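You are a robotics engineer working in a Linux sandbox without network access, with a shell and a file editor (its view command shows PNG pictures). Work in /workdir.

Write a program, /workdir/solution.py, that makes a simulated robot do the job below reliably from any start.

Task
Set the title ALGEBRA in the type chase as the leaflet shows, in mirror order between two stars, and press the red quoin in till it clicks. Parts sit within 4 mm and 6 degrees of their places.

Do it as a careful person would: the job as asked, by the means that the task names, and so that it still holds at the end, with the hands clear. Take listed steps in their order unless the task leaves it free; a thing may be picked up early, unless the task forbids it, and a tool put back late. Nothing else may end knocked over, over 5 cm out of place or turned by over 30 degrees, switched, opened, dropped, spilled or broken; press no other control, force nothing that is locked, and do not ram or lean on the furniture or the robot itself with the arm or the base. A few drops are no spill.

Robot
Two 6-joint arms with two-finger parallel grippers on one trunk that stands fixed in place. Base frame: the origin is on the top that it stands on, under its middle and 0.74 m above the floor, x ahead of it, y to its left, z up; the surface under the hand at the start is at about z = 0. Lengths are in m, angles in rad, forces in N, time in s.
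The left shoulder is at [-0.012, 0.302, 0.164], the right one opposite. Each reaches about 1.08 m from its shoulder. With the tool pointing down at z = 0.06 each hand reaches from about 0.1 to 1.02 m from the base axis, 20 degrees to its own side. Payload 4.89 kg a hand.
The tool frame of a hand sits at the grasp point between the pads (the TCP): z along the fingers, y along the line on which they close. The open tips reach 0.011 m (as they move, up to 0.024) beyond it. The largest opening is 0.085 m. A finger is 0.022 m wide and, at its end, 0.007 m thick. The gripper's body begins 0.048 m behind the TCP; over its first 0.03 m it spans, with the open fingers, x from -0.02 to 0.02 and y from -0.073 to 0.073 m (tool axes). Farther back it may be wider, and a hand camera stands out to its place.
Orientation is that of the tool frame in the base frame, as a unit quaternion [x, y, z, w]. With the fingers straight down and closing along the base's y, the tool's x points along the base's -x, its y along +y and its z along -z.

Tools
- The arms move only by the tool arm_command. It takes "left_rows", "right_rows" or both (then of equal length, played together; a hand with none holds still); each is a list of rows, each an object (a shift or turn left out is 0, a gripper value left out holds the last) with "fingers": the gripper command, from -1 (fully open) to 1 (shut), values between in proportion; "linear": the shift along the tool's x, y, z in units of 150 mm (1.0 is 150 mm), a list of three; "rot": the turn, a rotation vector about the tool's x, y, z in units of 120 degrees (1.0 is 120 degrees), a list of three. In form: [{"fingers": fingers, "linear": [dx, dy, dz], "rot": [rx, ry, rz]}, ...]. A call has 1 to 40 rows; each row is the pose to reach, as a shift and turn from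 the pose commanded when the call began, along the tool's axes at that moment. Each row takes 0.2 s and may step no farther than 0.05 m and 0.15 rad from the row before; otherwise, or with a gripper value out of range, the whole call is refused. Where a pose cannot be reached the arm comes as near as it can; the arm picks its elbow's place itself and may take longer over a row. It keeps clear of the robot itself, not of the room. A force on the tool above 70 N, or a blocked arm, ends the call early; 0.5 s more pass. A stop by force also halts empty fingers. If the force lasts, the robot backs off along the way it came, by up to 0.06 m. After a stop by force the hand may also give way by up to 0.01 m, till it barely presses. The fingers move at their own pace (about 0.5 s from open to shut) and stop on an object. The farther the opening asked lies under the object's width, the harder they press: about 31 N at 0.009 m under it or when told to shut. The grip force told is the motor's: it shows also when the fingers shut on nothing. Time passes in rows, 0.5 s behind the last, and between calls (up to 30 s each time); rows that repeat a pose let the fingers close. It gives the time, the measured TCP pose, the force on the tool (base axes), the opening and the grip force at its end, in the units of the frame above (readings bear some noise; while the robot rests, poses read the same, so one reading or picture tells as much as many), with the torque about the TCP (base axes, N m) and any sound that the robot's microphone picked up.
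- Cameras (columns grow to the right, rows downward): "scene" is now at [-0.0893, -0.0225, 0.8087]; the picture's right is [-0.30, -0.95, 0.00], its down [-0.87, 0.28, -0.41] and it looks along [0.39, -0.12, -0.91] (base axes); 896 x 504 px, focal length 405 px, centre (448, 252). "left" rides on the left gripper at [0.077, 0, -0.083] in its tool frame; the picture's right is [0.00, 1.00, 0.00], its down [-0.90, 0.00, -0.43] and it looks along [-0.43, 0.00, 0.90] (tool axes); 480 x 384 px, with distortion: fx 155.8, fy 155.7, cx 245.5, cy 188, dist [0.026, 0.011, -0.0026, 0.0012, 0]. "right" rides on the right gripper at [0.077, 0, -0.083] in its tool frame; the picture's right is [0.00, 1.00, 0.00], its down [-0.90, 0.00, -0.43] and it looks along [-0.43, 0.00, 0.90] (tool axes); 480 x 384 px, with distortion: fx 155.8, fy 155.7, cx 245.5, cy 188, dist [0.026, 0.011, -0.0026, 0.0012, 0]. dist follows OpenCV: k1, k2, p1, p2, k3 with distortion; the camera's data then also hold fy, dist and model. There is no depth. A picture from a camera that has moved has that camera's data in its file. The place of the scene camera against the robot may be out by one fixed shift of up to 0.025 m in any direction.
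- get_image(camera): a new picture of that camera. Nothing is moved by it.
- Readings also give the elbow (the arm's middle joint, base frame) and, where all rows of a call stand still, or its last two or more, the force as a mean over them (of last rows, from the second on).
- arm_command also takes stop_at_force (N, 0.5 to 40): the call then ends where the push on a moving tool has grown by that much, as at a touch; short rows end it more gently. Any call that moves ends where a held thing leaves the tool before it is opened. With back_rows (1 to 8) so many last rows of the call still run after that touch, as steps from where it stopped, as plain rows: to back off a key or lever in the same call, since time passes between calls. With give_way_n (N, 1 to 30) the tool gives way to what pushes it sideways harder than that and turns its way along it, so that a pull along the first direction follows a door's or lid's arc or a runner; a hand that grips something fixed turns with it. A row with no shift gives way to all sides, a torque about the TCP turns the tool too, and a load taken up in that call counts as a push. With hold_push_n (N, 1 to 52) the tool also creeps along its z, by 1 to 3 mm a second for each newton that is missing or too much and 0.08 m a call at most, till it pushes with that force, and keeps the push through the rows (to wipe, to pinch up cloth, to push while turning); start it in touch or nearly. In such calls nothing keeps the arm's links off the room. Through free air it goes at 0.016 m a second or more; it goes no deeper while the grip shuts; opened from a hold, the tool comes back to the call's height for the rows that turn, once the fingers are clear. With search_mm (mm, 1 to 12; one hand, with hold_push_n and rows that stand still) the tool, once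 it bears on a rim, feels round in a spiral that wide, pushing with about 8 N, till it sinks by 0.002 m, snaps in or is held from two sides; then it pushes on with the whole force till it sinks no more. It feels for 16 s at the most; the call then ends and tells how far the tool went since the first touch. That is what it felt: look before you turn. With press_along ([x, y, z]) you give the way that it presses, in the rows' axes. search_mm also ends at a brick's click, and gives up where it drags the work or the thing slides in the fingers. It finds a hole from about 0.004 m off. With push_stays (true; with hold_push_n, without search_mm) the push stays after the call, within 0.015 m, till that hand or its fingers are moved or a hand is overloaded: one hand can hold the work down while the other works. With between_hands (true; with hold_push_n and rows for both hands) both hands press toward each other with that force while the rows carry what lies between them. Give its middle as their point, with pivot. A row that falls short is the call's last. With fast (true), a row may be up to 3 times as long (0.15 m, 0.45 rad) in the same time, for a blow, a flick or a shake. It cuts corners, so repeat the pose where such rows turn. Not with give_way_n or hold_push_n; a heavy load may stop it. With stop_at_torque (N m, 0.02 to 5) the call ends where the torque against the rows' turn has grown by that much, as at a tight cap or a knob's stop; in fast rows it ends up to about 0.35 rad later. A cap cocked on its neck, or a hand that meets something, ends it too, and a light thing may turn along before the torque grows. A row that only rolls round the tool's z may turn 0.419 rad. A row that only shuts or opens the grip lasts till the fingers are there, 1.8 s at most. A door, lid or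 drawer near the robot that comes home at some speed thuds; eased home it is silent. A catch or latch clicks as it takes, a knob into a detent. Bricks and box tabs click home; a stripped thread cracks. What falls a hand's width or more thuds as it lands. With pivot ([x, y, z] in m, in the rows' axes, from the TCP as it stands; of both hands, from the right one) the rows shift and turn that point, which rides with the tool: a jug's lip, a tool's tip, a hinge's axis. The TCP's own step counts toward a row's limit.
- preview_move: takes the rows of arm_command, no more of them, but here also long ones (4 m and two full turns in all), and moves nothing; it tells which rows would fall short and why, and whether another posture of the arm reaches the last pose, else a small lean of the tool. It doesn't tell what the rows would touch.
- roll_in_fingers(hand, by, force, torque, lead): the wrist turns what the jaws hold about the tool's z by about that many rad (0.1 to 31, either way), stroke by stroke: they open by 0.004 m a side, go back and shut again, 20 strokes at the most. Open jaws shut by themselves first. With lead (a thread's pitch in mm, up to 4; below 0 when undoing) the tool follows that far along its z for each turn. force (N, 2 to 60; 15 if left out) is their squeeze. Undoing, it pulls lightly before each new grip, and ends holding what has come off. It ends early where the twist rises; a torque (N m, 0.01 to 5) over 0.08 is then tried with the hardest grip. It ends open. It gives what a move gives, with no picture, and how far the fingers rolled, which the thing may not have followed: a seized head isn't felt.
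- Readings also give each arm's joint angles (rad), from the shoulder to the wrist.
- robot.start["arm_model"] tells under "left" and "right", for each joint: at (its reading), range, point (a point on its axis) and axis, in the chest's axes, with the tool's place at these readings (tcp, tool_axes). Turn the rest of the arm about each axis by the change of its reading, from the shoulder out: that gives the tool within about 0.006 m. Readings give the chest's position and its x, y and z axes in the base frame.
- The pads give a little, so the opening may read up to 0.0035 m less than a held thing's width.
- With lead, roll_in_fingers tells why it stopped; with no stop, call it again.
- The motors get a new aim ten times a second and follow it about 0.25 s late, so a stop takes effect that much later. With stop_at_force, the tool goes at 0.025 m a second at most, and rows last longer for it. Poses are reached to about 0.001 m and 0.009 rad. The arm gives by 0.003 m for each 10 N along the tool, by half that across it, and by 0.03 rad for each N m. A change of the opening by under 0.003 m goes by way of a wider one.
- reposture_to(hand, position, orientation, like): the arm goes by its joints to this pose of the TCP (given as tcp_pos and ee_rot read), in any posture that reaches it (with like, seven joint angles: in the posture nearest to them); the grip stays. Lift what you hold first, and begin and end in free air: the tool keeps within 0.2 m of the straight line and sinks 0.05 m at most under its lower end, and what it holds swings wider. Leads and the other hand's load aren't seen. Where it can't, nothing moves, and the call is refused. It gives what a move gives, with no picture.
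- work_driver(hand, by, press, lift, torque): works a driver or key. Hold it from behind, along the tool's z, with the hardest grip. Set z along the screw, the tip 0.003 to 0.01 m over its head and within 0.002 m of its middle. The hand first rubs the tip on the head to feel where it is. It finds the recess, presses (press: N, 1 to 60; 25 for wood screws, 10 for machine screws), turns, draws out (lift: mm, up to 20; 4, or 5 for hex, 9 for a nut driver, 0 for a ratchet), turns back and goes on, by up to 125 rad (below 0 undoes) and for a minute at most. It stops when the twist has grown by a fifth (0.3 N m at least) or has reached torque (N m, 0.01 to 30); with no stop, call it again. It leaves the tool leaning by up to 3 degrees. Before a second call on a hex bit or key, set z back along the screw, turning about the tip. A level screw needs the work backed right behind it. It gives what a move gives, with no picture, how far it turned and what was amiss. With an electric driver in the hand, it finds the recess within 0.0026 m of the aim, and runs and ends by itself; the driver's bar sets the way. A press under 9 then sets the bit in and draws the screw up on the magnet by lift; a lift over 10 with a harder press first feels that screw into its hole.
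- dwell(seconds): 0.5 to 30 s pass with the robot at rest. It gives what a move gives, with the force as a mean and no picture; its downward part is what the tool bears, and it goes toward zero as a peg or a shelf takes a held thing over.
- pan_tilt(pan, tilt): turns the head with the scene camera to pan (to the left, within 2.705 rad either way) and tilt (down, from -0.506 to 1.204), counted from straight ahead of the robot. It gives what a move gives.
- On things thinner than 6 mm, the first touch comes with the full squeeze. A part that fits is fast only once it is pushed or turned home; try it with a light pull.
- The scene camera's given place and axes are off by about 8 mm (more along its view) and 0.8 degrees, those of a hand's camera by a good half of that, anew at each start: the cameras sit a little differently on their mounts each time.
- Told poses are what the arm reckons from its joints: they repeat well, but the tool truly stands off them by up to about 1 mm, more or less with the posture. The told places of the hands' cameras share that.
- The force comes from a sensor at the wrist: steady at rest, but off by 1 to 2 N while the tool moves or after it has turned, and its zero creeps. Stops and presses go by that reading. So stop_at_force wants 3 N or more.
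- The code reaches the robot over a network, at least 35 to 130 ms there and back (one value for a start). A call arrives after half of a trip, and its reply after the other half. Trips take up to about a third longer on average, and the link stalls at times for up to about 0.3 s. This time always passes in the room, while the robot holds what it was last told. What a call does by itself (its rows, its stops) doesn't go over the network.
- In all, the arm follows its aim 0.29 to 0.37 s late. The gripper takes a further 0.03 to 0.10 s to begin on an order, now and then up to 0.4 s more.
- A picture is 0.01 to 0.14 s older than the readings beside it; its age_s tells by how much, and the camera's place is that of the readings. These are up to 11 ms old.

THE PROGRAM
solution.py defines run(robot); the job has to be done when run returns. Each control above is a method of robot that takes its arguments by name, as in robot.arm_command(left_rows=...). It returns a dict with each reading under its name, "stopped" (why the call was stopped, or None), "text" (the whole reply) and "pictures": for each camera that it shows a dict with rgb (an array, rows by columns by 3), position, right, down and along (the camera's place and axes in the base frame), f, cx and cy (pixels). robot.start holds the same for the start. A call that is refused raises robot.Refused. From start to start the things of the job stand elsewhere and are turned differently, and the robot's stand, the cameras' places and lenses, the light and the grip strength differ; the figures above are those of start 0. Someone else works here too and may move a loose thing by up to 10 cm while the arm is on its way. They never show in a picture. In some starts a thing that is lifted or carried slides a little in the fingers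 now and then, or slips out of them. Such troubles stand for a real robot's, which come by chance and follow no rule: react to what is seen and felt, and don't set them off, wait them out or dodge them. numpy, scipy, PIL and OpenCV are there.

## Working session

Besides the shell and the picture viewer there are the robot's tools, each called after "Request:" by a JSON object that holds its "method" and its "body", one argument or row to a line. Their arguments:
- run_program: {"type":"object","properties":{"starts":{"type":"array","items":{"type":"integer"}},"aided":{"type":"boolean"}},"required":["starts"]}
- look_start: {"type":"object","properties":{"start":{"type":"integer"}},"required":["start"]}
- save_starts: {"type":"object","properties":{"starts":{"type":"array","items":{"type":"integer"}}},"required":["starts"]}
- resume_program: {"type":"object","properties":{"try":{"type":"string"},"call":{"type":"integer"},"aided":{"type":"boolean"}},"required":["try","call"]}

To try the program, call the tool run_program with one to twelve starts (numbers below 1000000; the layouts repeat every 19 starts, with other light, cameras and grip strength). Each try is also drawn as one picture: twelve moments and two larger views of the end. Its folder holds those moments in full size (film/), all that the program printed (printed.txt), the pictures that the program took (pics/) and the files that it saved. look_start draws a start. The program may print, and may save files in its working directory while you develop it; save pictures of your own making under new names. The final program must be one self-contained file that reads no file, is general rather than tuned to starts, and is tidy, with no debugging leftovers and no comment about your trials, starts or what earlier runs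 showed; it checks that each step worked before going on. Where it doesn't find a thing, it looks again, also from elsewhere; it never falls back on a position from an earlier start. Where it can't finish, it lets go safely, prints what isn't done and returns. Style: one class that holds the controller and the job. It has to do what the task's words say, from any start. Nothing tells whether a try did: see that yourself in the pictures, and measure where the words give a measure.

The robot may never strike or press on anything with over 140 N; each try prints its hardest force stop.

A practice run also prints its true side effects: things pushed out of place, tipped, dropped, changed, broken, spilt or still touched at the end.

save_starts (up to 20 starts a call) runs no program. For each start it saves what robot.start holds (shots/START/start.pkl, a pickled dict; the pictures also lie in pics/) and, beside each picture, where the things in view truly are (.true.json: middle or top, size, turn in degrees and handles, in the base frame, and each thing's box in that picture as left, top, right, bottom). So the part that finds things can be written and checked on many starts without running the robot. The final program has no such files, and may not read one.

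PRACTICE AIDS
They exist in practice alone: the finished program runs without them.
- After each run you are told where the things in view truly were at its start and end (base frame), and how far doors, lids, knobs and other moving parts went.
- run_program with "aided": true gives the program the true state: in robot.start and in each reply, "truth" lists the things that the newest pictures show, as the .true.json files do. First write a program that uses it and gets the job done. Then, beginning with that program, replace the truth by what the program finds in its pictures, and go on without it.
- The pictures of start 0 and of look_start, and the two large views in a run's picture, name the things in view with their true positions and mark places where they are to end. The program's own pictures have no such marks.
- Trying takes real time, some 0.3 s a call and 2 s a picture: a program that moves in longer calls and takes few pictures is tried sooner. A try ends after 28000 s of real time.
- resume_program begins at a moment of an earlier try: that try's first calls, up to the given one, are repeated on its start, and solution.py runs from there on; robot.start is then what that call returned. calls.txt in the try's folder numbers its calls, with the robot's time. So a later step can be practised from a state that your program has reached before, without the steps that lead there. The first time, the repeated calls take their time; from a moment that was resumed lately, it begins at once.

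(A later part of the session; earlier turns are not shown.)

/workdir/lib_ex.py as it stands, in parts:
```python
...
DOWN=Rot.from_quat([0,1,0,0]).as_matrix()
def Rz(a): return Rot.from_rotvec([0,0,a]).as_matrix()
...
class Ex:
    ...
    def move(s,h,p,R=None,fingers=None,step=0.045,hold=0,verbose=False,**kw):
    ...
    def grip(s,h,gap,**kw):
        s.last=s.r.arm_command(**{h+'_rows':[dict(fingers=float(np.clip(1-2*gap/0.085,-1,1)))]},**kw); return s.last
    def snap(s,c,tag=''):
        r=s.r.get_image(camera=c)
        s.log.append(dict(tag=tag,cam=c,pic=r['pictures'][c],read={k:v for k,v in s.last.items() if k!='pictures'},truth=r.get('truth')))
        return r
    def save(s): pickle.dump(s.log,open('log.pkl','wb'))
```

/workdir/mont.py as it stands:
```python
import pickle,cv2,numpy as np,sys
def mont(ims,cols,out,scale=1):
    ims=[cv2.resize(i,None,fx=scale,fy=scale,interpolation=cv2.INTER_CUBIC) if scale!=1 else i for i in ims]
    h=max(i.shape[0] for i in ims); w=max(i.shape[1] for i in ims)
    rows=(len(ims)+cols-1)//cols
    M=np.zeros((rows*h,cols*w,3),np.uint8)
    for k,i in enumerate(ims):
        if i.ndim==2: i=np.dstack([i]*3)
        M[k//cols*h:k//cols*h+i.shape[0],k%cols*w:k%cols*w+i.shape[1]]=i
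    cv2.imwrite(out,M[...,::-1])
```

View /workdir/v/a.png

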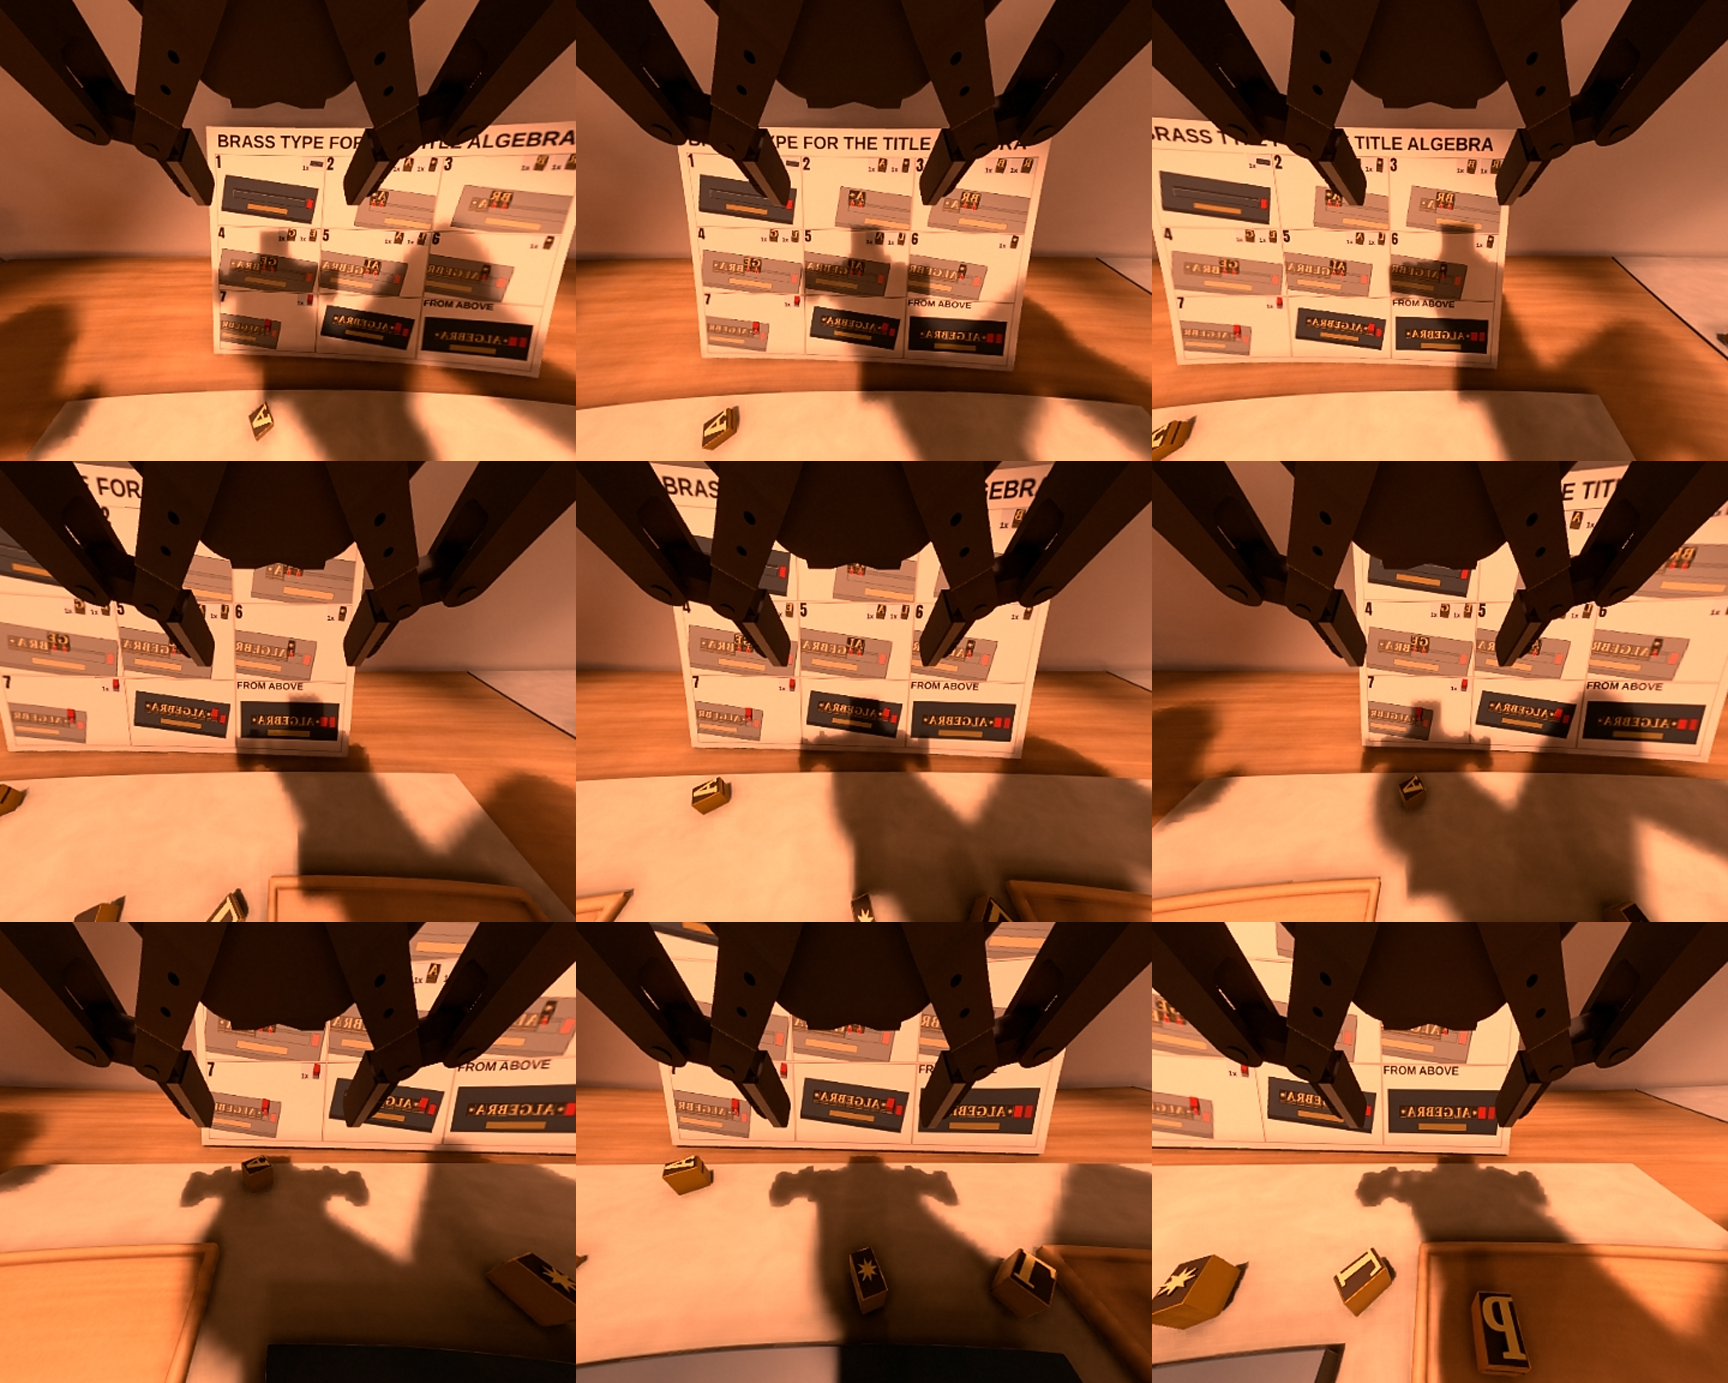

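View /workdir/v/b.png

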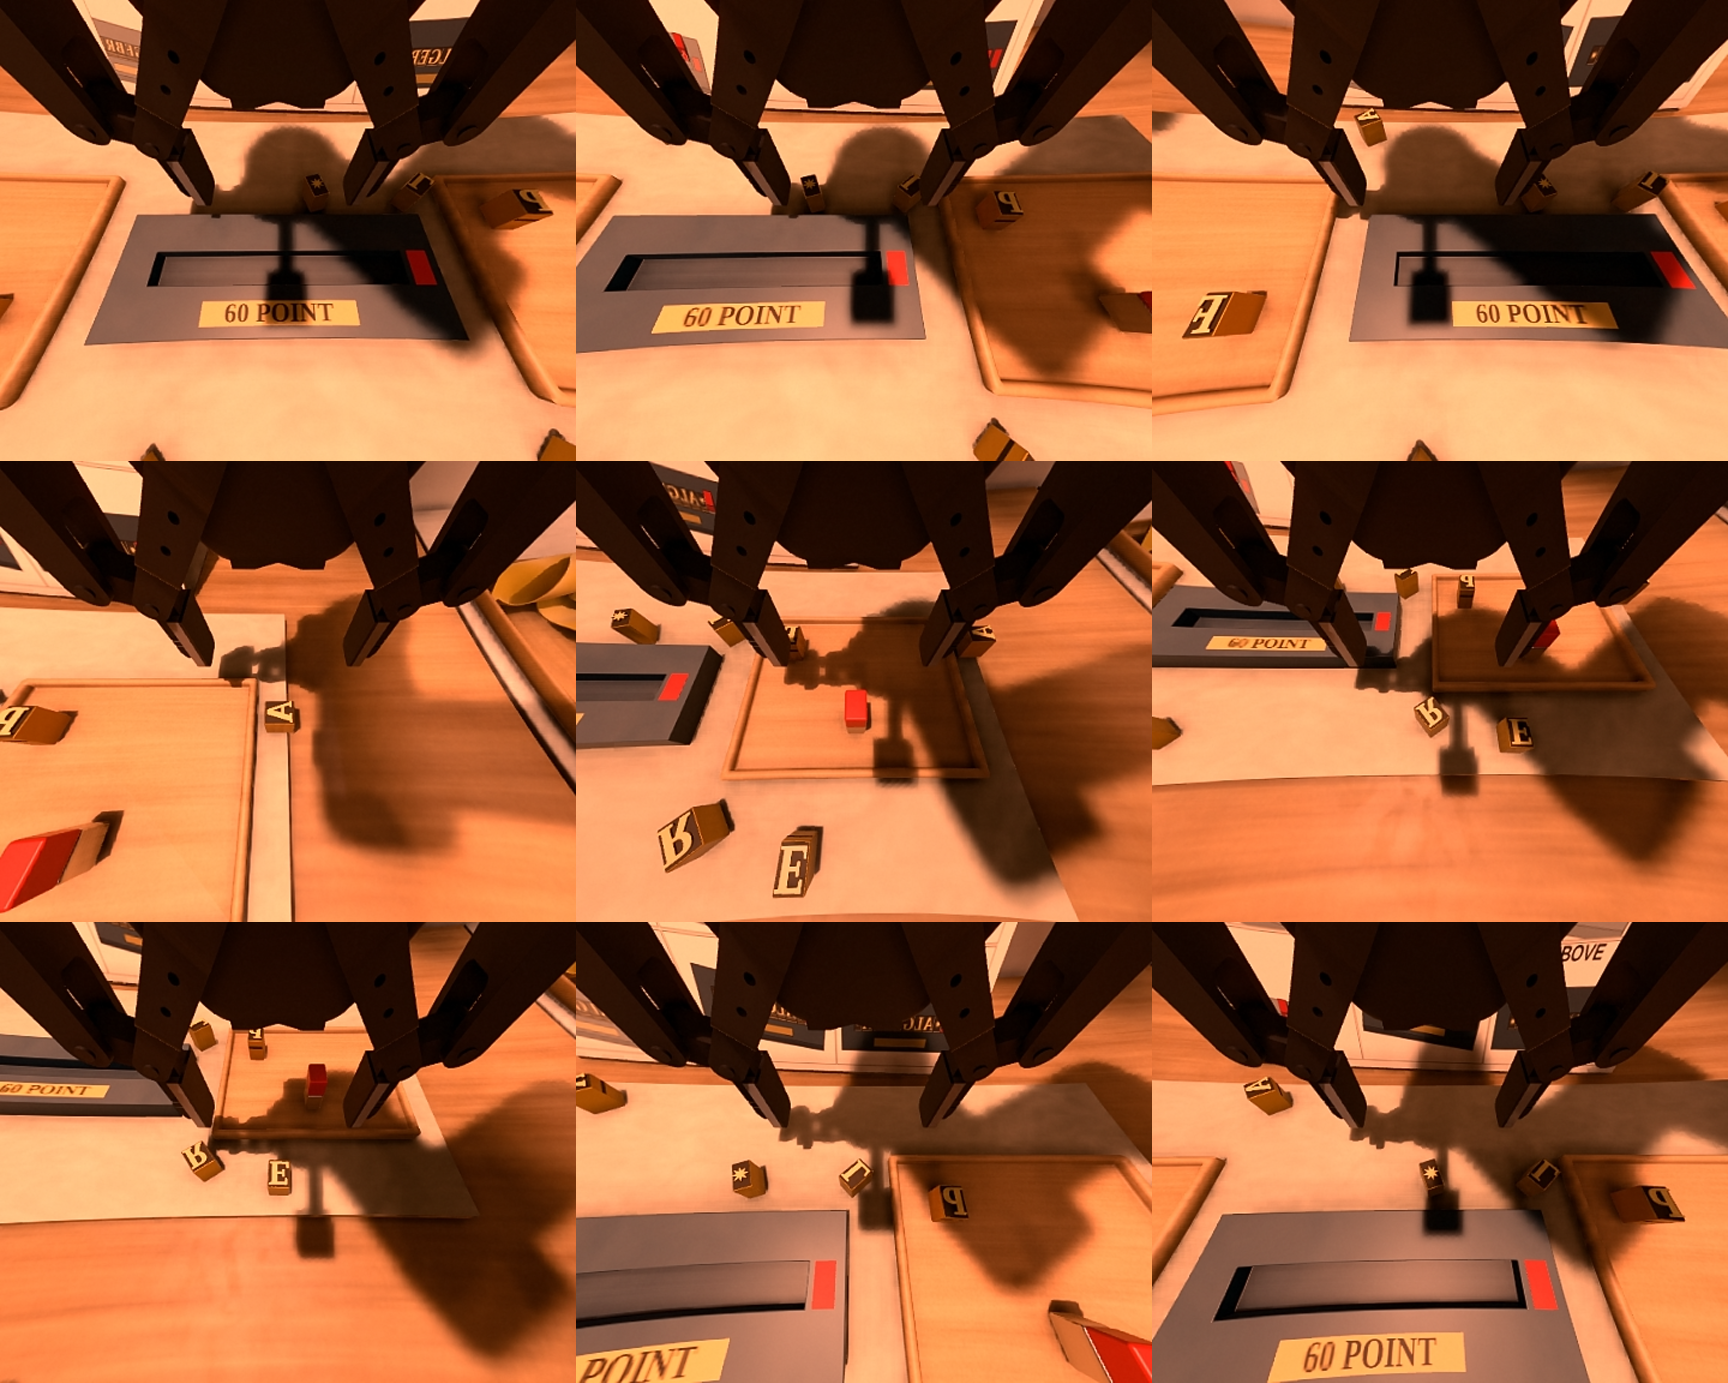

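```bash
cd /workdir; python3 -c "
from mont import *
L=pickle.load(open('runs/003_start4/log.pkl','rb'))
def c(i,x0,y0,x1,y1,s): 
    im=L[i]['pic']['rgb'][::-1,::-1][y0:y1,x0:x1].astype(float)
    im=np.clip(im*np.array([1,1.3,1.7]),0,255).astype(np.uint8)
    return cv2.resize(im,None,fx=s,fy=s,interpolation=cv2.INTER_LANCZOS4)
mont([c(8,180,120,310,200,6),c(7,70,110,200,190,6),c(3,0,110,130,190,6),c(2,100,120,230,200,6),c(8,0,270,190,384,4),c(13,0,170,260,384,3)],2,'v/a.png')
"
```

```text
(no output)
```

View /workdir/v/a.png

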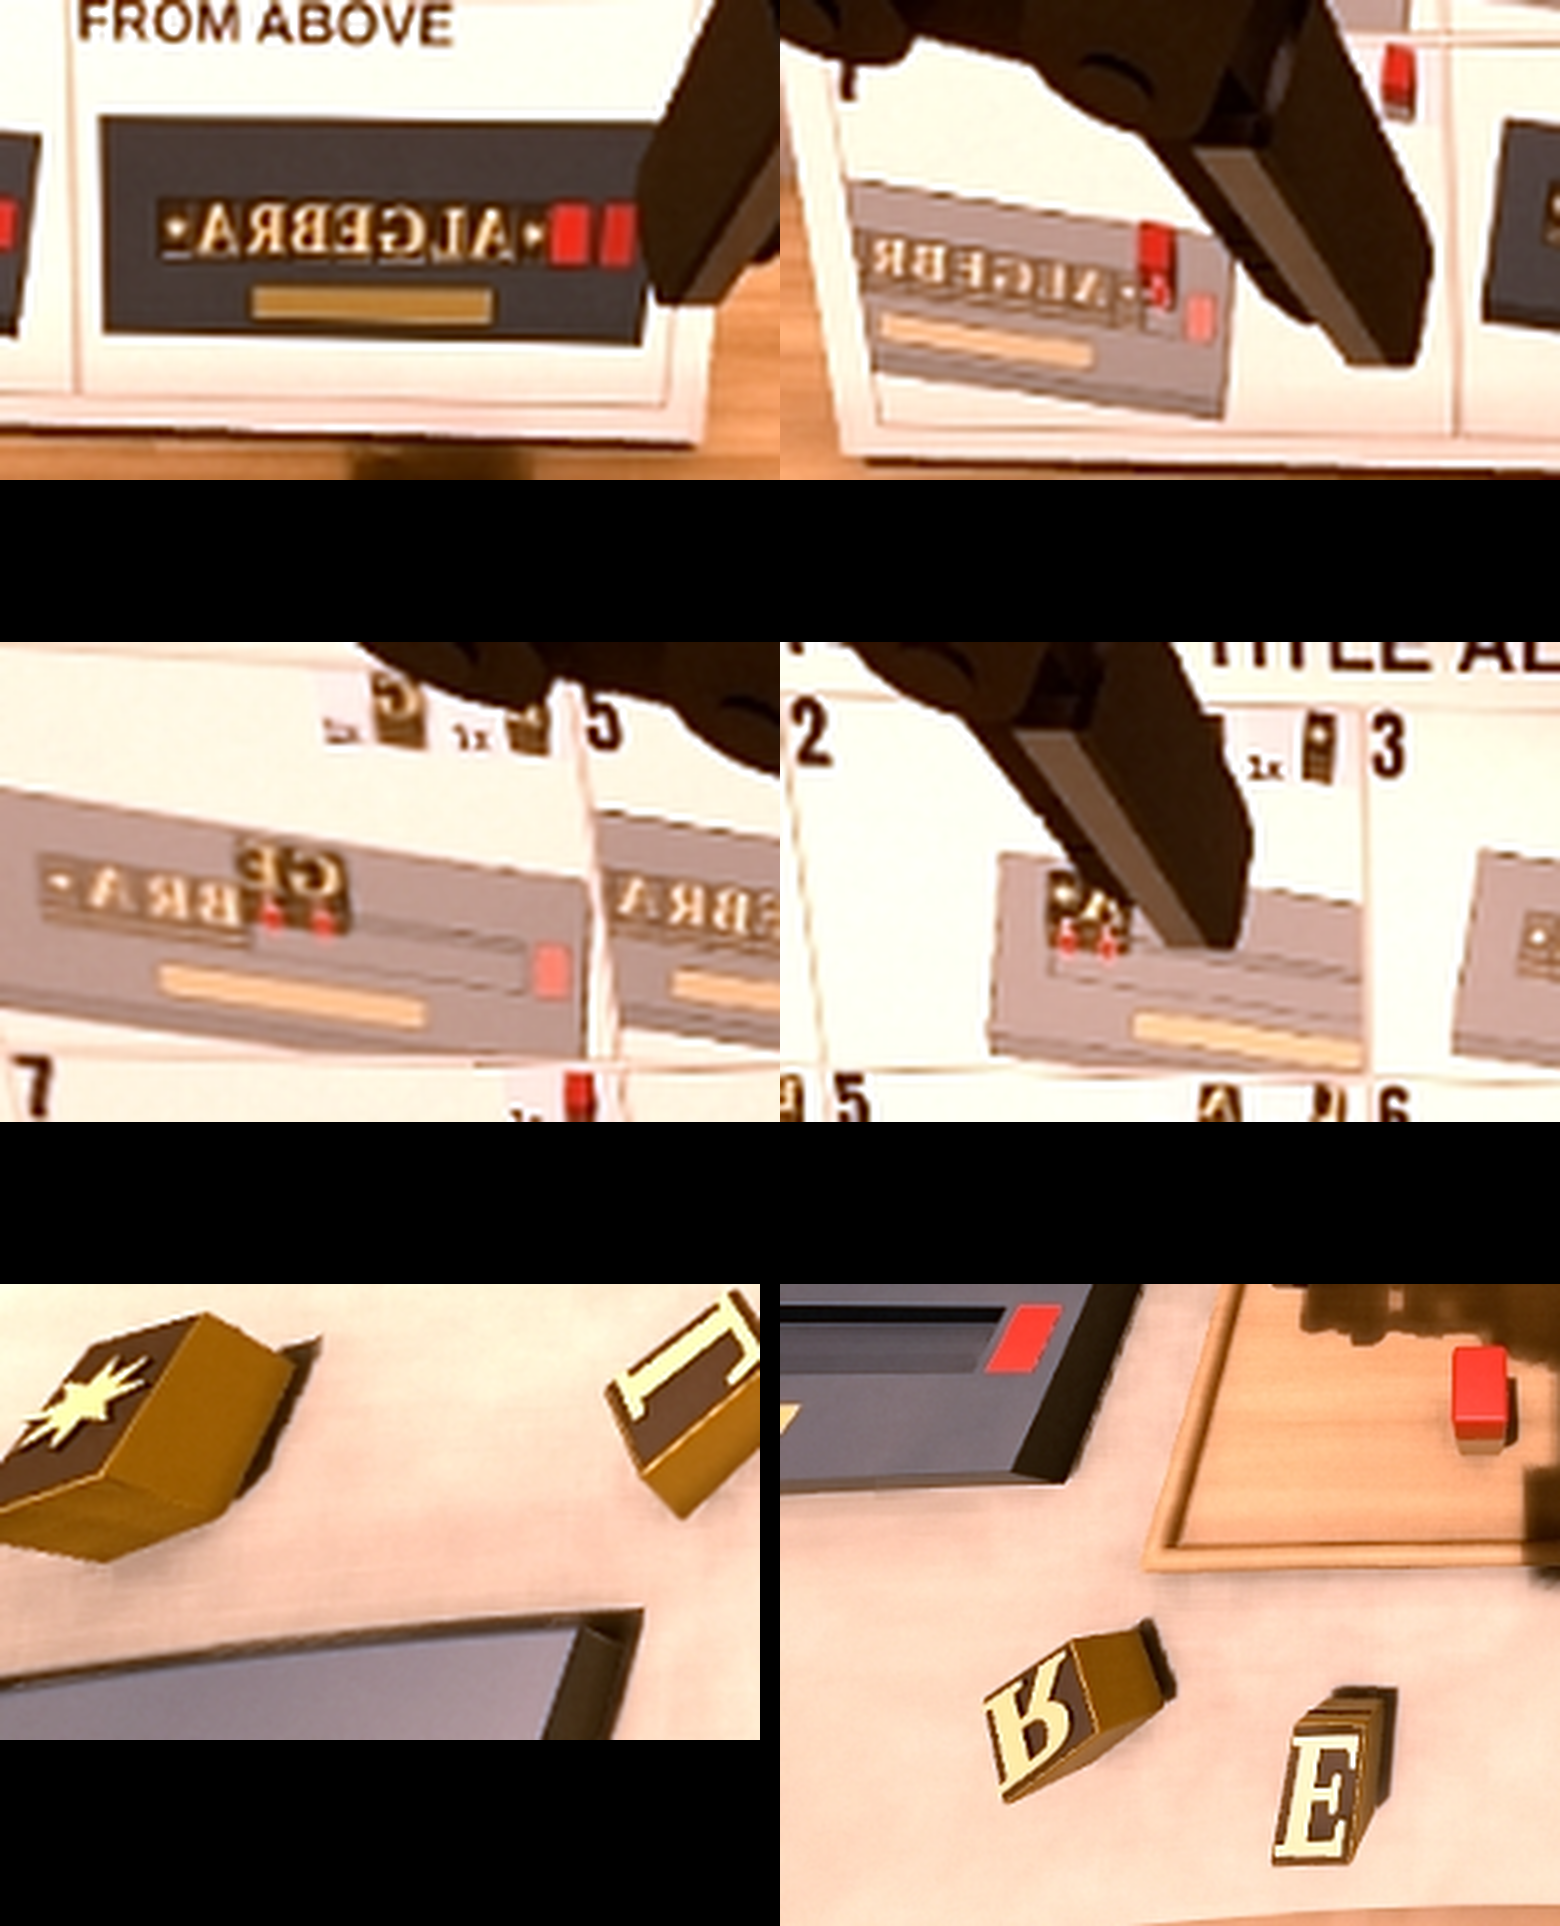

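```bash
cd /workdir; cat > geo.py <<'EOF'
import numpy as np, cv2
def project(pic,P):
    P=np.asarray(P,float)
    A=np.array([pic['right'],pic['down'],pic['along']])
    q=(P-pic['position'])@A.T
    z=np.maximum(q[...,2],1e-4)
    x=q[...,0]/z;y=q[...,1]/z
    if 'dist' in pic:
        k1,k2,p1,p2,k3=pic['dist']; r2=x*x+y*y; g=1+k1*r2+k2*r2**2+k3*r2**3
        x,y=x*g+2*p1*x*y+p2*(r2+2*x*x), y*g+p1*(r2+2*y*y)+2*p2*x*y
    return np.stack([pic['f']*x+pic['cx'],pic.get('fy',pic['f'])*y+pic['cy']],-1)
def top(pic,c,z,hw,hh,res,img=None):
    u=np.arange(-hw,hw,res)+res/2; v=np.arange(-hh,hh,res)+res/2
    U,V=np.meshgrid(u,v)
    P=np.stack([c[0]-V,c[1]-U,np.full_like(U,z)],-1)
    m=project(pic,P).astype(np.float32)
    return cv2.remap(pic['rgb'] if img is None else img,m[...,0],m[...,1],cv2.INTER_CUBIC)
EOF
python3 -c "
from mont import *
from geo import *
L=pickle.load(open('runs/003_start4/log.pkl','rb'))
mont([top(L[i]['pic'],(0.287,0.023),0.030,0.12,0.05,0.0003) for i in (9,10,11,17)],2,'v/a.png')
ims=[]
for s in range(19):
    d=pickle.load(open(f'shots/{s}/start.pkl','rb'))
    for c in ('left','right'): ims.append(d['pictures'][c]['rgb'][:220][::-1,::-1])
mont(ims,6,'v/b.png',0.6)
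"
```

```text
(no output)
```

View /workdir/v/a.png

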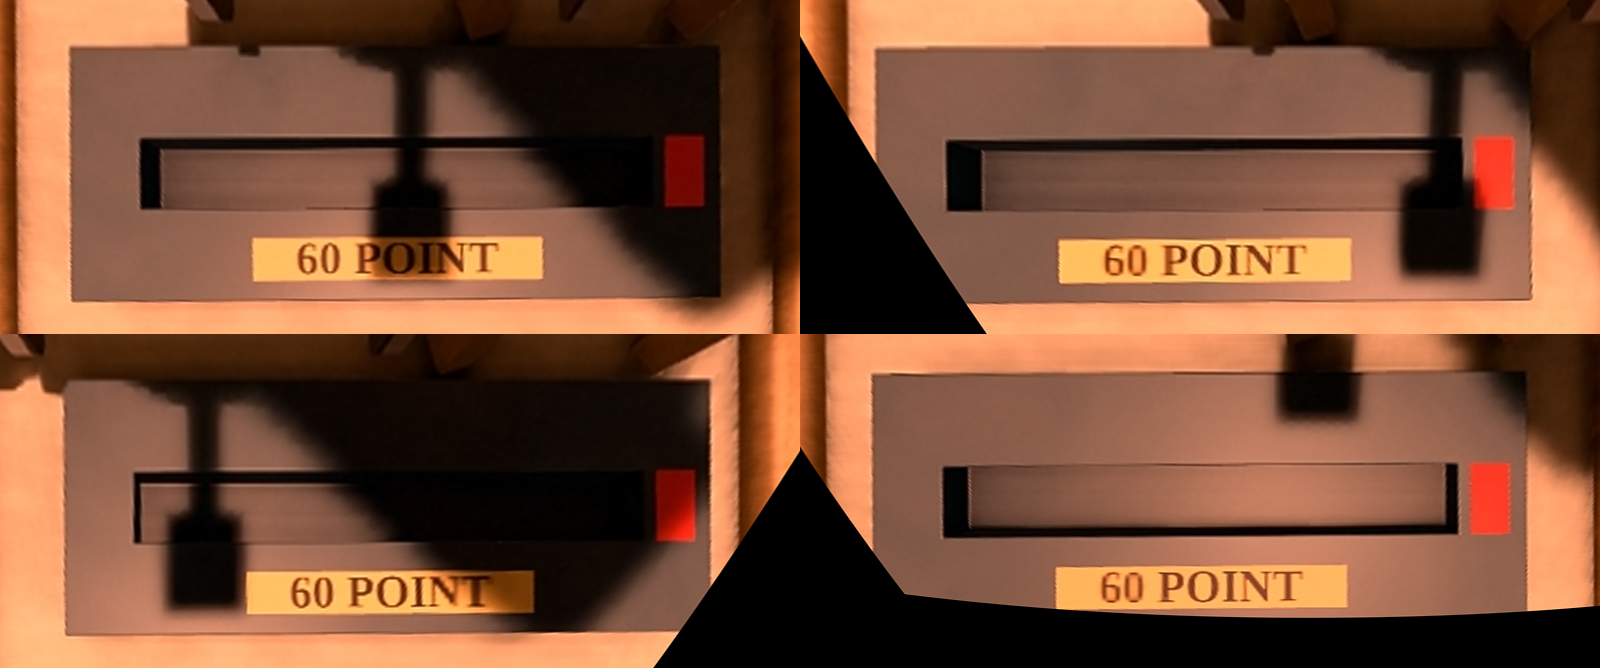

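View /workdir/v/b.png

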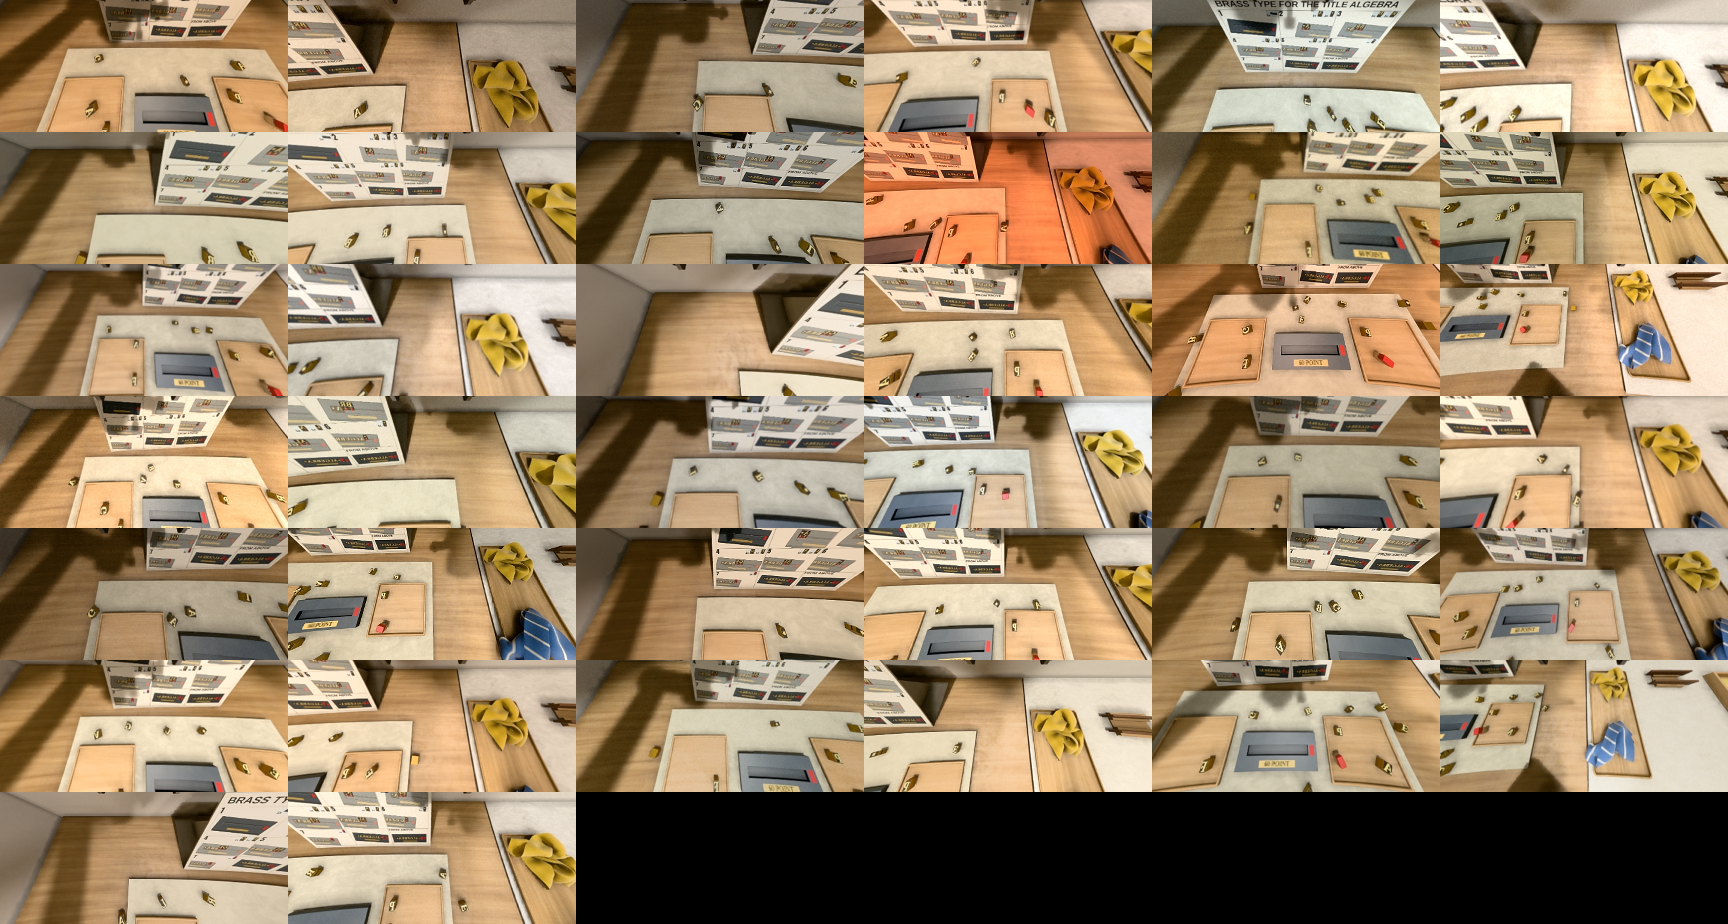

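```bash
cd /workdir; cat lib_ex.py > solution.py; cat >> solution.py <<'EOF'
def tool(yaw): return Rz(yaw)@DOWN
def goto(e,h,p,yaw,**kw):
    y0=e.yaw[h]
    n=int(abs(yaw-y0)//2.5)+1
    p0=e.cmd[h][0]
    for i in range(n):
        e.move(h,p0+(np.array(p)-p0)*(i+1)/n,tool(y0+(yaw-y0)*(i+1)/n),**kw)
    e.yaw[h]=yaw
    if 'out of reach' in e.last['text']: print([l for l in e.last['text'].split('\n') if 'reach' in l])
def brief(e,h,tag):
    l=e.last; extra=[x for x in l['text'].split('\n') if not x.startswith(('left','right','chest','head','t:'))]
    print(tag,l[h+'_tcp_pos'],l[h+'_ft_force'],l[h+'_wrist_torque'],l[h+'_finger_gap'],l[h+'_finger_force'],np.round(l[h+'_joint angles'],2),l['stopped'],extra)
def run(robot):
    e=Ex(robot); e.yaw={'left':0,'right':0}
    T=robot.start['truth']
    h='right'
    e.move('left',[0.5,0.42,0.40]); 
    ch=[t for t in T if t['name']=='type chase'][0]['centre']
    r=robot.preview_move(right_rows=[dict(linear=[2,0,1]),dict(linear=[3,-1,1.9],rot=[0,0,1]),dict(linear=[2,3,1.9],rot=[0,0,2])])
    print({k:v for k,v in r.items() if k not in('truth','pictures')})
    goto(e,h,[ch[0]+0.07,ch[1],0.15],0)
    for gap in (0.085,0.05,0.035,0.021,0.0):
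        e.grip(h,gap); goto(e,h,[ch[0]+0.07,ch[1],0.042],0)
        e.move(h,[ch[0]+0.07,ch[1],0.015],stop_at_force=4,step=0.002); brief(e,h,f'touch {gap}')
        e.move(h,[ch[0]+0.07,ch[1],0.05])
    order=['star','a','r','b','e','g','l','a','star','quoin']
    used=set(); u=0.0808
    for k,n in enumerate(order):
        i=[i for i,t in enumerate(T) if i not in used and (t['name']==f'brass {n} letter' or (len(n)>1 and t['name'].startswith(n)))][0]; used.add(i)
        t=T[i]; w=t['size'][0]; c=np.array(t['centre']); top=t['foot_top_z'][1]
        py=np.radians(t['yaw']); ex=np.array([np.cos(py),np.sin(py),0])
        off=(0.022-w)/2+0.001
        g=c+ex*off; 
        # tool yaw equals the part's yaw: camera on the part's -x side
        yaw=(py+np.pi)%(2*np.pi)-np.pi; pl=-np.pi/2
        if abs(yaw)>2.0: yaw-=np.sign(yaw)*np.pi; pl=np.pi/2
        p=e.cmd[h][0]; e.move(h,[p[0],p[1],0.11])
        goto(e,h,[g[0],g[1],0.11],yaw,fingers=0.1)
        e.snap(h,'over '+n)
        zg=top-0.009+0.0225
        e.move(h,[g[0],g[1],zg]); e.grip(h,0.0); brief(e,h,'grip '+n)
        e.move(h,[g[0],g[1],0.11]); e.snap(h,'held '+n)
        u-=0.0005+w/2; y=ch[1]+u-off; u-=w/2
        H=top-t['foot_top_z'][0]
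        goto(e,h,[ch[0],y,0.11],pl)
        e.move(h,[ch[0],y,0.030+0.004+H+0.0135]); e.snap(h,'above '+n)
        e.move(h,[ch[0],y,0.012+H+0.0135],stop_at_force=5,step=0.002); brief(e,h,'down '+n)
        if n=='quoin':
            for f in (10,20,30,40):
                p=e.cmd[h][0]
                e.move(h,p+[0,0,-0.012],stop_at_force=f,step=0.001); brief(e,h,f'press {f}')
        e.grip(h,0.032); brief(e,h,'open')
        p=e.cmd[h][0]; e.move(h,[p[0],p[1],0.09]); r=e.snap(h,'after '+n)
        print([ (t['name'],t['centre'],t['yaw'],t['tilt']) for t in r['truth'] if 'yaw' in t and abs(t['centre'][0]-ch[0])<0.015 and abs(t['centre'][1]-y)<0.013])
    goto(e,h,[ch[0]+0.03,ch[1],0.07],0,fingers=-1); e.snap(h,'end')
    e.save()
EOF
```

```text
(no output)
```

Request:
{"method": "run_program", "body": {
  "starts": [13],
  "aided": true
}}

```text
start 13: the program ran to its end; ended at 226 s after 174 calls; force stops 0; side effects: none; picture: runs/004_start13/film.png
truly, at the start (base frame, m): star ornament middle [0.44, -0.087, 0.024], turned 148.0 degrees; brass a letter middle [0.438, -0.229, 0.024], turned -69.0 degrees; brass r letter middle [0.231, -0.047, 0.024], turned 103.0 degrees; brass b letter middle [0.254, 0.326, 0.024], turned 162.0 degrees; brass e letter middle [0.272, -0.011, 0.024], turned -107.0 degrees; brass g letter middle [0.264, 0.067, 0.024], turned -129.0 degrees; brass l letter middle [0.236, 0.255, 0.024], turned -127.0 degrees; brass a letter middle [0.27, 0.125, 0.024], turned 158.0 degrees; star ornament middle [0.425, 0.109, 0.024], turned -83.0 degrees; quoin middle [0.313, -0.202, 0.033], turned -90.0 degrees; leaflet middle [0.63, 0.096, 0.133], turned -90.0 degrees; brass p letter middle [0.381, -0.147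, 0.028], turned -92.0 degrees; type chase middle [0.337, 0.023, 0.021], turned -90.0 degrees; cream work board middle [0.357, 0.023, 0.011], turned -90.0 degrees; brass f letter middle [0.313, 0.193, 0.028], turned -90.0 degrees
truly, at the end (base frame, m): star ornament middle [0.448, -0.079, 0.024], turned 130.0 degrees; brass a letter middle [0.337, 0.082, 0.032], turned -90.0 degrees; brass r letter middle [0.337, 0.064, 0.032], turned -90.0 degrees; brass b letter middle [0.254, 0.326, 0.024], turned 162.0 degrees; brass e letter middle [0.272, -0.011, 0.024], turned -107.0 degrees; brass g letter middle [0.264, 0.067, 0.024], turned -129.0 degrees; brass l letter middle [0.236, 0.255, 0.024], turned -127.0 degrees; brass a letter middle [0.27, 0.125, 0.024], turned 158.0 degrees; star ornament middle [0.425, 0.109, 0.024], turned -83.0 degrees; quoin middle [0.313, -0.202, 0.033], turned -90.0 degrees; type chase middle [0.337, 0.023, 0.021], turned -90.0 degrees; cream work board middle [0.357, 0.023, 0.011], turned -90.0 degrees; brass p letter middle [0.381, -0.147, 0.028], turned -92.0 degrees; brass f letter middle [0.313, 0.193, 0.028], turned -90.0 degrees; leaflet middle [0.63, 0.096, 0.133], turned -90.0 degrees
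33] None []
[('type chase', [0.337, 0.023, 0.021], -90.0, 0)]
grip g [0.2626, 0.0647, 0.0908] [-0.9, 7.4, 7.9] [-1.11, -0.02, 0.03] 0.0 33.1 [0.92 0.24 0.   2.   2.24 1.57 0.03] None []
down g [0.3369, 0.0092, 0.0905] [0.1, -0.1, 0.3] [0.02, 0.02, 0.0] 0.0 33.3 [ 0.73  0.21  0.    2.04  2.25  1.57 -0.83] None []
open [0.3369, 0.0092, 0.0904] [0.1, -0.3, 0.1] [0.05, 0.02, 0.0] 0.032 0.0 [ 0.73  0.21  0.    2.04  2.25  1.57 -0.83] None []
[]
grip l [0.2341, 0.2508, 0.15] [0.3, -2.0, -1.9] [0.29, 0.01, -0.02] 0.0 33.0 [1.12 0.52 0.   1.41 1.94 1.57 0.2 ] None []
down l [0.337, -0.0104, 0.1497] [0.3, -0.2, 0.2] [0.01, 0.04, 0.01] 0.0 33.8 [ 0.7   0.09  0.    2.01  2.09  1.57 -0.87] None []
open [0.337, -0.0104, 0.1497] [0.2, 0.3, 0.0] [-0.06, 0.02, 0.0] 0.032 0.0 [ 0.7   0.09  0.    2.01  2.09  1.57 -0.87] None []
[]
grip a [0.2679, 0.1259, 0.1495] [0.5, -5.9, -6.7] [0.88, -0.04, -0.02] 0.0 32.6 [0.97 0.29 0.   1.76 2.05 1.57 1.36] None []
down a [0.3367, -0.0251, 0.1492] [0.4, -0.2, -0.2] [0.01, 0.05, 0.0] 0.0 32.5 [ 0.68  0.06  0.    2.04  2.1   1.57 -0.88] None []
open [0.3367, -0.0251, 0.1491] [0.2, 0.1, -0.4] [-0.02, 0.04, 0.01] 0.032 0.1 [ 0.68  0.06  0.    2.04  2.1   1.57 -0.89] None []
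[]
grip star [0.4259, 0.1019, 0.1491] [0.6, -9.2, -9.7] [1.39, -0.07, -0.04] 0.0 33.2 [0.74 0.4  0.   1.6  2.   1.57 2.2 ] None []
down star [0.3364, -0.0431, 0.1489] [-0.2, -0.1, 0.7] [0.02, -0.02, 0.01] 0.0 33.0 [0.65 0.02 0.   2.08 2.1  1.57 2.22] None []
open [0.3364, -0.0431, 0.1489] [-0.3, 0.0, 0.8] [0.02, -0.03, 0.0] 0.032 0.1 [0.65 0.02 0.   2.08 2.1  1.57 2.22] None []
[]
grip quoin [0.3112, -0.2077, 0.1642] [-0.1, 0.0, 0.3] [0.01, -0.02, 0.01] 0.0 32.8 [ 0.28 -0.39  0.    2.35  1.96  1.57  1.86] None []
down quoin [0.3369, -0.0557, 0.1606] [0.2, 0.2, -0.2] [-0.01, 0.02, 0.01] 0.0 33.6 [ 0.62 -0.02  0.    2.08  2.06  1.57  2.2 ] None []
press 10 [0.3367, -0.0559, 0.1486] [-0.1, -0.3, 0.4] [0.05, -0.02, 0.0] 0.0 33.2 [ 0.62 -0.    0.    2.1   2.1   1.57  2.2 ] None []
press 20 [0.3363, -0.0556, 0.1364] [-0.3, 0.5, -0.3] [-0.09, -0.03, 0.0] 0.0 33.4 [0.62 0.02 0.   2.12 2.14 1.57 2.2 ] None []
press 30 [0.3363, -0.0555, 0.1243] [-0.2, -0.5, 0.0] [0.06, -0.02, 0.0] 0.0 33.3 [0.62 0.04 0.   2.14 2.17 1.57 2.2 ] None []
press 40 [0.3363, -0.0554, 0.1122] [0.1, 0.2, 0.4] [-0.03, 0.01, -0.01] 0.0 32.7 [0.62 0.05 0.   2.15 2.21 1.57 2.2 ] None []
open [0.3363, -0.0554, 0.1122] [0.0, 0.2, 0.1] [-0.02, 0.01, 0.0] 0.032 0.0 [0.62 0.05 0.   2.15 2.21 1.57 2.2 ] None []
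[]
```

```bash
cd /workdir; cat runs/004_start13/printed.txt | cut -c1-900 | head -32
```

```text
{'stopped': None, 'text': "right hand would fall short: row 2, 3 (row 2: the arm would meet the robot's body; short by 0.067 m and 0.559 rad; no clear posture reaches the last pose from here; it does with the tool turned by [-0.244, 0.07, 0.0] rad about the base axes)", 'right hand would fall short': "row 2, 3 (row 2: the arm would meet the robot's body; short by 0.067 m and 0.559 rad; no clear posture reaches the last pose from here; it does with the tool turned by [-0.244, 0.07, 0.0] rad about the base axes)"}
STOP stopped in row 13 (right hand): the force on the tool changed by as much as was asked; the commanded pose now lies on the row's line, as far along as the tool got
touch 0.085 [0.4068, 0.0229, 0.0227] [-0.4, 0.2, 1.0] [-0.03, -0.07, -0.01] 0.0851 0.7 [0.67 0.43 0.   1.96 2.39 1.57 0.67] stopped in row 13 (right hand): the force on the tool changed by as much as was asked; the commanded pose now lies on the row's line, as far along as the tool got ["stopped in row 13 (right hand): the force on the tool changed by as much as was asked; the commanded pose now lies on the row's line, as far along as the tool got"]
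STOP stopped in row 7 (right hand): the force on the tool changed by as much as was asked; the commanded pose now lies on the row's line, as far along as the tool got
touch 0.05 [0.4071, 0.0231, 0.0327] [0.1, -0.3, 0.2] [0.03, 0.0, 0.01] 0.0499 0.1 [0.67 0.41 0.   1.95 2.36 1.57 0.67] stopped in row 7 (right hand): the force on the tool changed by as much as was asked; the commanded pose now lies on the row's line, as far along as the tool got ["stopped in row 7 (right hand): the force on the tool changed by as much as was asked; the commanded pose now lies on the row's line, as far along as the tool got"]
STOP stopped in row 6 (right hand): the force on the tool changed by as much as was asked; the commanded pose now lies on the row's line, as far along as the tool got
touch 0.035 [0.4067, 0.0231, 0.035] [0.4, 0.0, 0.8] [0.0, 0.03, -0.01] 0.0352 0.0 [0.67 0.41 0.   1.95 2.36 1.57 0.67] stopped in row 6 (right hand): the force on the tool changed by as much as was asked; the commanded pose now lies on the row's line, as far along as the tool got ["stopped in row 6 (right hand): the force on the tool changed by as much as was asked; the commanded pose now lies on the row's line, as far along as the tool got"]
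STOP stopped in row 5 (right hand): the force on the tool changed by as much as was asked; the commanded pose now lies on the row's line, as far along as the tool got
touch 0.021 [0.4075, 0.023, 0.0361] [0.5, -0.1, 0.7] [0.04, 0.02, 0.0] 0.0211 0.0 [0.66 0.41 0.   1.94 2.35 1.57 0.66] stopped in row 5 (right hand): the force on the tool changed by as much as was asked; the commanded pose now lies on the row's line, as far along as the tool got ["stopped in row 5 (right hand): the force on the tool changed by as much as was asked; the commanded pose now lies on the row's line, as far along as the tool got"]
STOP stopped in row 5 (right hand): the force on the tool changed by as much as was asked; the commanded pose now lies on the row's line, as far along as the tool got
touch 0.0 [0.4065, 0.023, 0.036] [0.0, 0.3, 0.6] [-0.01, -0.03, 0.01] 0.0 30.9 [0.67 0.41 0.   1.95 2.35 1.57 0.67] stopped in row 5 (right hand): the force on the tool changed by as much as was asked; the commanded pose now lies on the row's line, as far along as the tool got ["stopped in row 5 (right hand): the force on the tool changed by as much as was asked; the commanded pose now lies on the row's line, as far along as the tool got"]
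grip star [0.4351, -0.0841, 0.0485] [0.0, -1.8, -1.3] [0.24, -0.03, -0.01] 0.0211 40.6 [0.46 0.27 0.   2.11 2.38 1.57 1.02] None []
STOP stopped in row 1 (right hand): the held thing left the tool; the commanded pose is now the measured one
STOP stopped in row 11 (right hand): the force on the tool changed by as much as was asked; the commanded pose now lies on the row's line, as far along as the tool got
down star [0.3368, 0.0914, 0.0539] [0.6, 0.5, 0.7] [-0.04, 0.07, 0.01] 0.0 31.1 [0.84 0.41 0.   1.88 2.29 1.57 1.4 ] stopped in row 11 (right hand): the force on the tool changed by as much as was asked; the commanded pose now lies on the row's line, as far along as the tool got ["stopped in row 11 (right hand): the force on the tool changed by as much as was asked; the commanded pose now lies on the row's line, as far along as the tool got"]
open [0.3368, 0.0914, 0.0538] [0.0, 0.6, -0.4] [-0.08, 0.0, 0.02] 0.032 0.1 [0.84 0.41 0.   1.88 2.29 1.57 1.4 ] None []
[]
grip a [0.4391, -0.2317, 0.0487] [0.2, -1.5, -1.3] [0.25, 0.06, 0.0] 0.0211 41.1 [0.14 0.1  0.   2.32 2.42 1.57 1.34] None []
STOP stopped in row 9 (right hand): the force on the tool changed by as much as was asked; the commanded pose now lies on the row's line, as far along as the tool got
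down a [0.337, 0.0786, 0.0567] [-0.2, 0.3, 0.9] [-0.01, -0.05, 0.01] 0.0211 40.9 [0.83 0.39 0.   1.91 2.29 1.57 2.4 ] stopped in row 9 (right hand): the force on the tool changed by as much as was asked; the commanded pose now lies on the row's line, as far along as the tool got ["stopped in row 9 (right hand): the force on the tool changed by as much as was asked; the commanded pose now lies on the row's line, as far along as the tool got"]
open [0.337, 0.0786, 0.0567] [-0.3, 0.1, 0.0] [-0.02, -0.03, 0.02] 0.032 0.1 [0.83 0.39 0.   1.91 2.29 1.57 2.4 ] None []
[('brass a letter', [0.337, 0.081, 0.032], -90.0, 0)]
grip r [0.2301, -0.0435, 0.0487] [-0.8, 10.0, 10.8] [-1.47, 0.08, 0.03] 0.0211 40.8 [ 0.82  0.08  0.    2.35  2.43  1.57 -0.98] None []
STOP stopped in row 11 (right hand): the force on the tool changed by as much as was asked; the commanded pose now lies on the row's line, as far along as the tool got
down r [0.3374, 0.0609, 0.057] [-0.1, -0.3, 0.4] [0.05, 0.03, 0.0] 0.0211 40.4 [0.81 0.36 0.   1.95 2.3  1.58 2.37] stopped in row 11 (right hand): the force on the tool changed by as much as was asked; the commanded pose now lies on the row's line, as far along as the tool got ["stopped in row 11 (right hand): the force on the tool changed by as much as was asked; the commanded pose now lies on the row's line, as far along as the tool got"]
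open [0.3374, 0.0609, 0.0569] [-0.2, -0.4, -0.3] [0.04, -0.03, 0.01] 0.032 0.0 [0.81 0.36 0.   1.95 2.3  1.58 2.38] None []
[('brass r letter', [0.337, 0.064, 0.032], -90.0, 0)]
grip b [0.252, 0.3271, 0.0915] [-0.6, 3.3, 3.8] [-0.5, 0.0, 0.0] 0.0 31.2 [1.14 0.76 0.   1.18 1.94 1.57 1.47] None []
down b [0.3368, 0.0418, 0.0907] [-0.1, 0.4, 0.2] [-0.06, 0.0, 0.0] 0.0 31.8 [ 0.78  0.27  0.    1.97  2.23  1.57 -0.78] None []
open [0.3368, 0.0418, 0.0906] [-0.1, 0.2, 0.5] [-0.03, 0.0, 0.0] 0.032 0.1 [ 0.78  0.27  0.    1.97  2.24  1.57 -0.78] None []
[]
grip e [0.27, -0.0157, 0.0905] [0.8, -9.5, -10.4] [1.4, -0.04, -0.03] 0.0 32.6 [0.79 0.09 0.   2.19 2.28 1.57 2.66] None []
```

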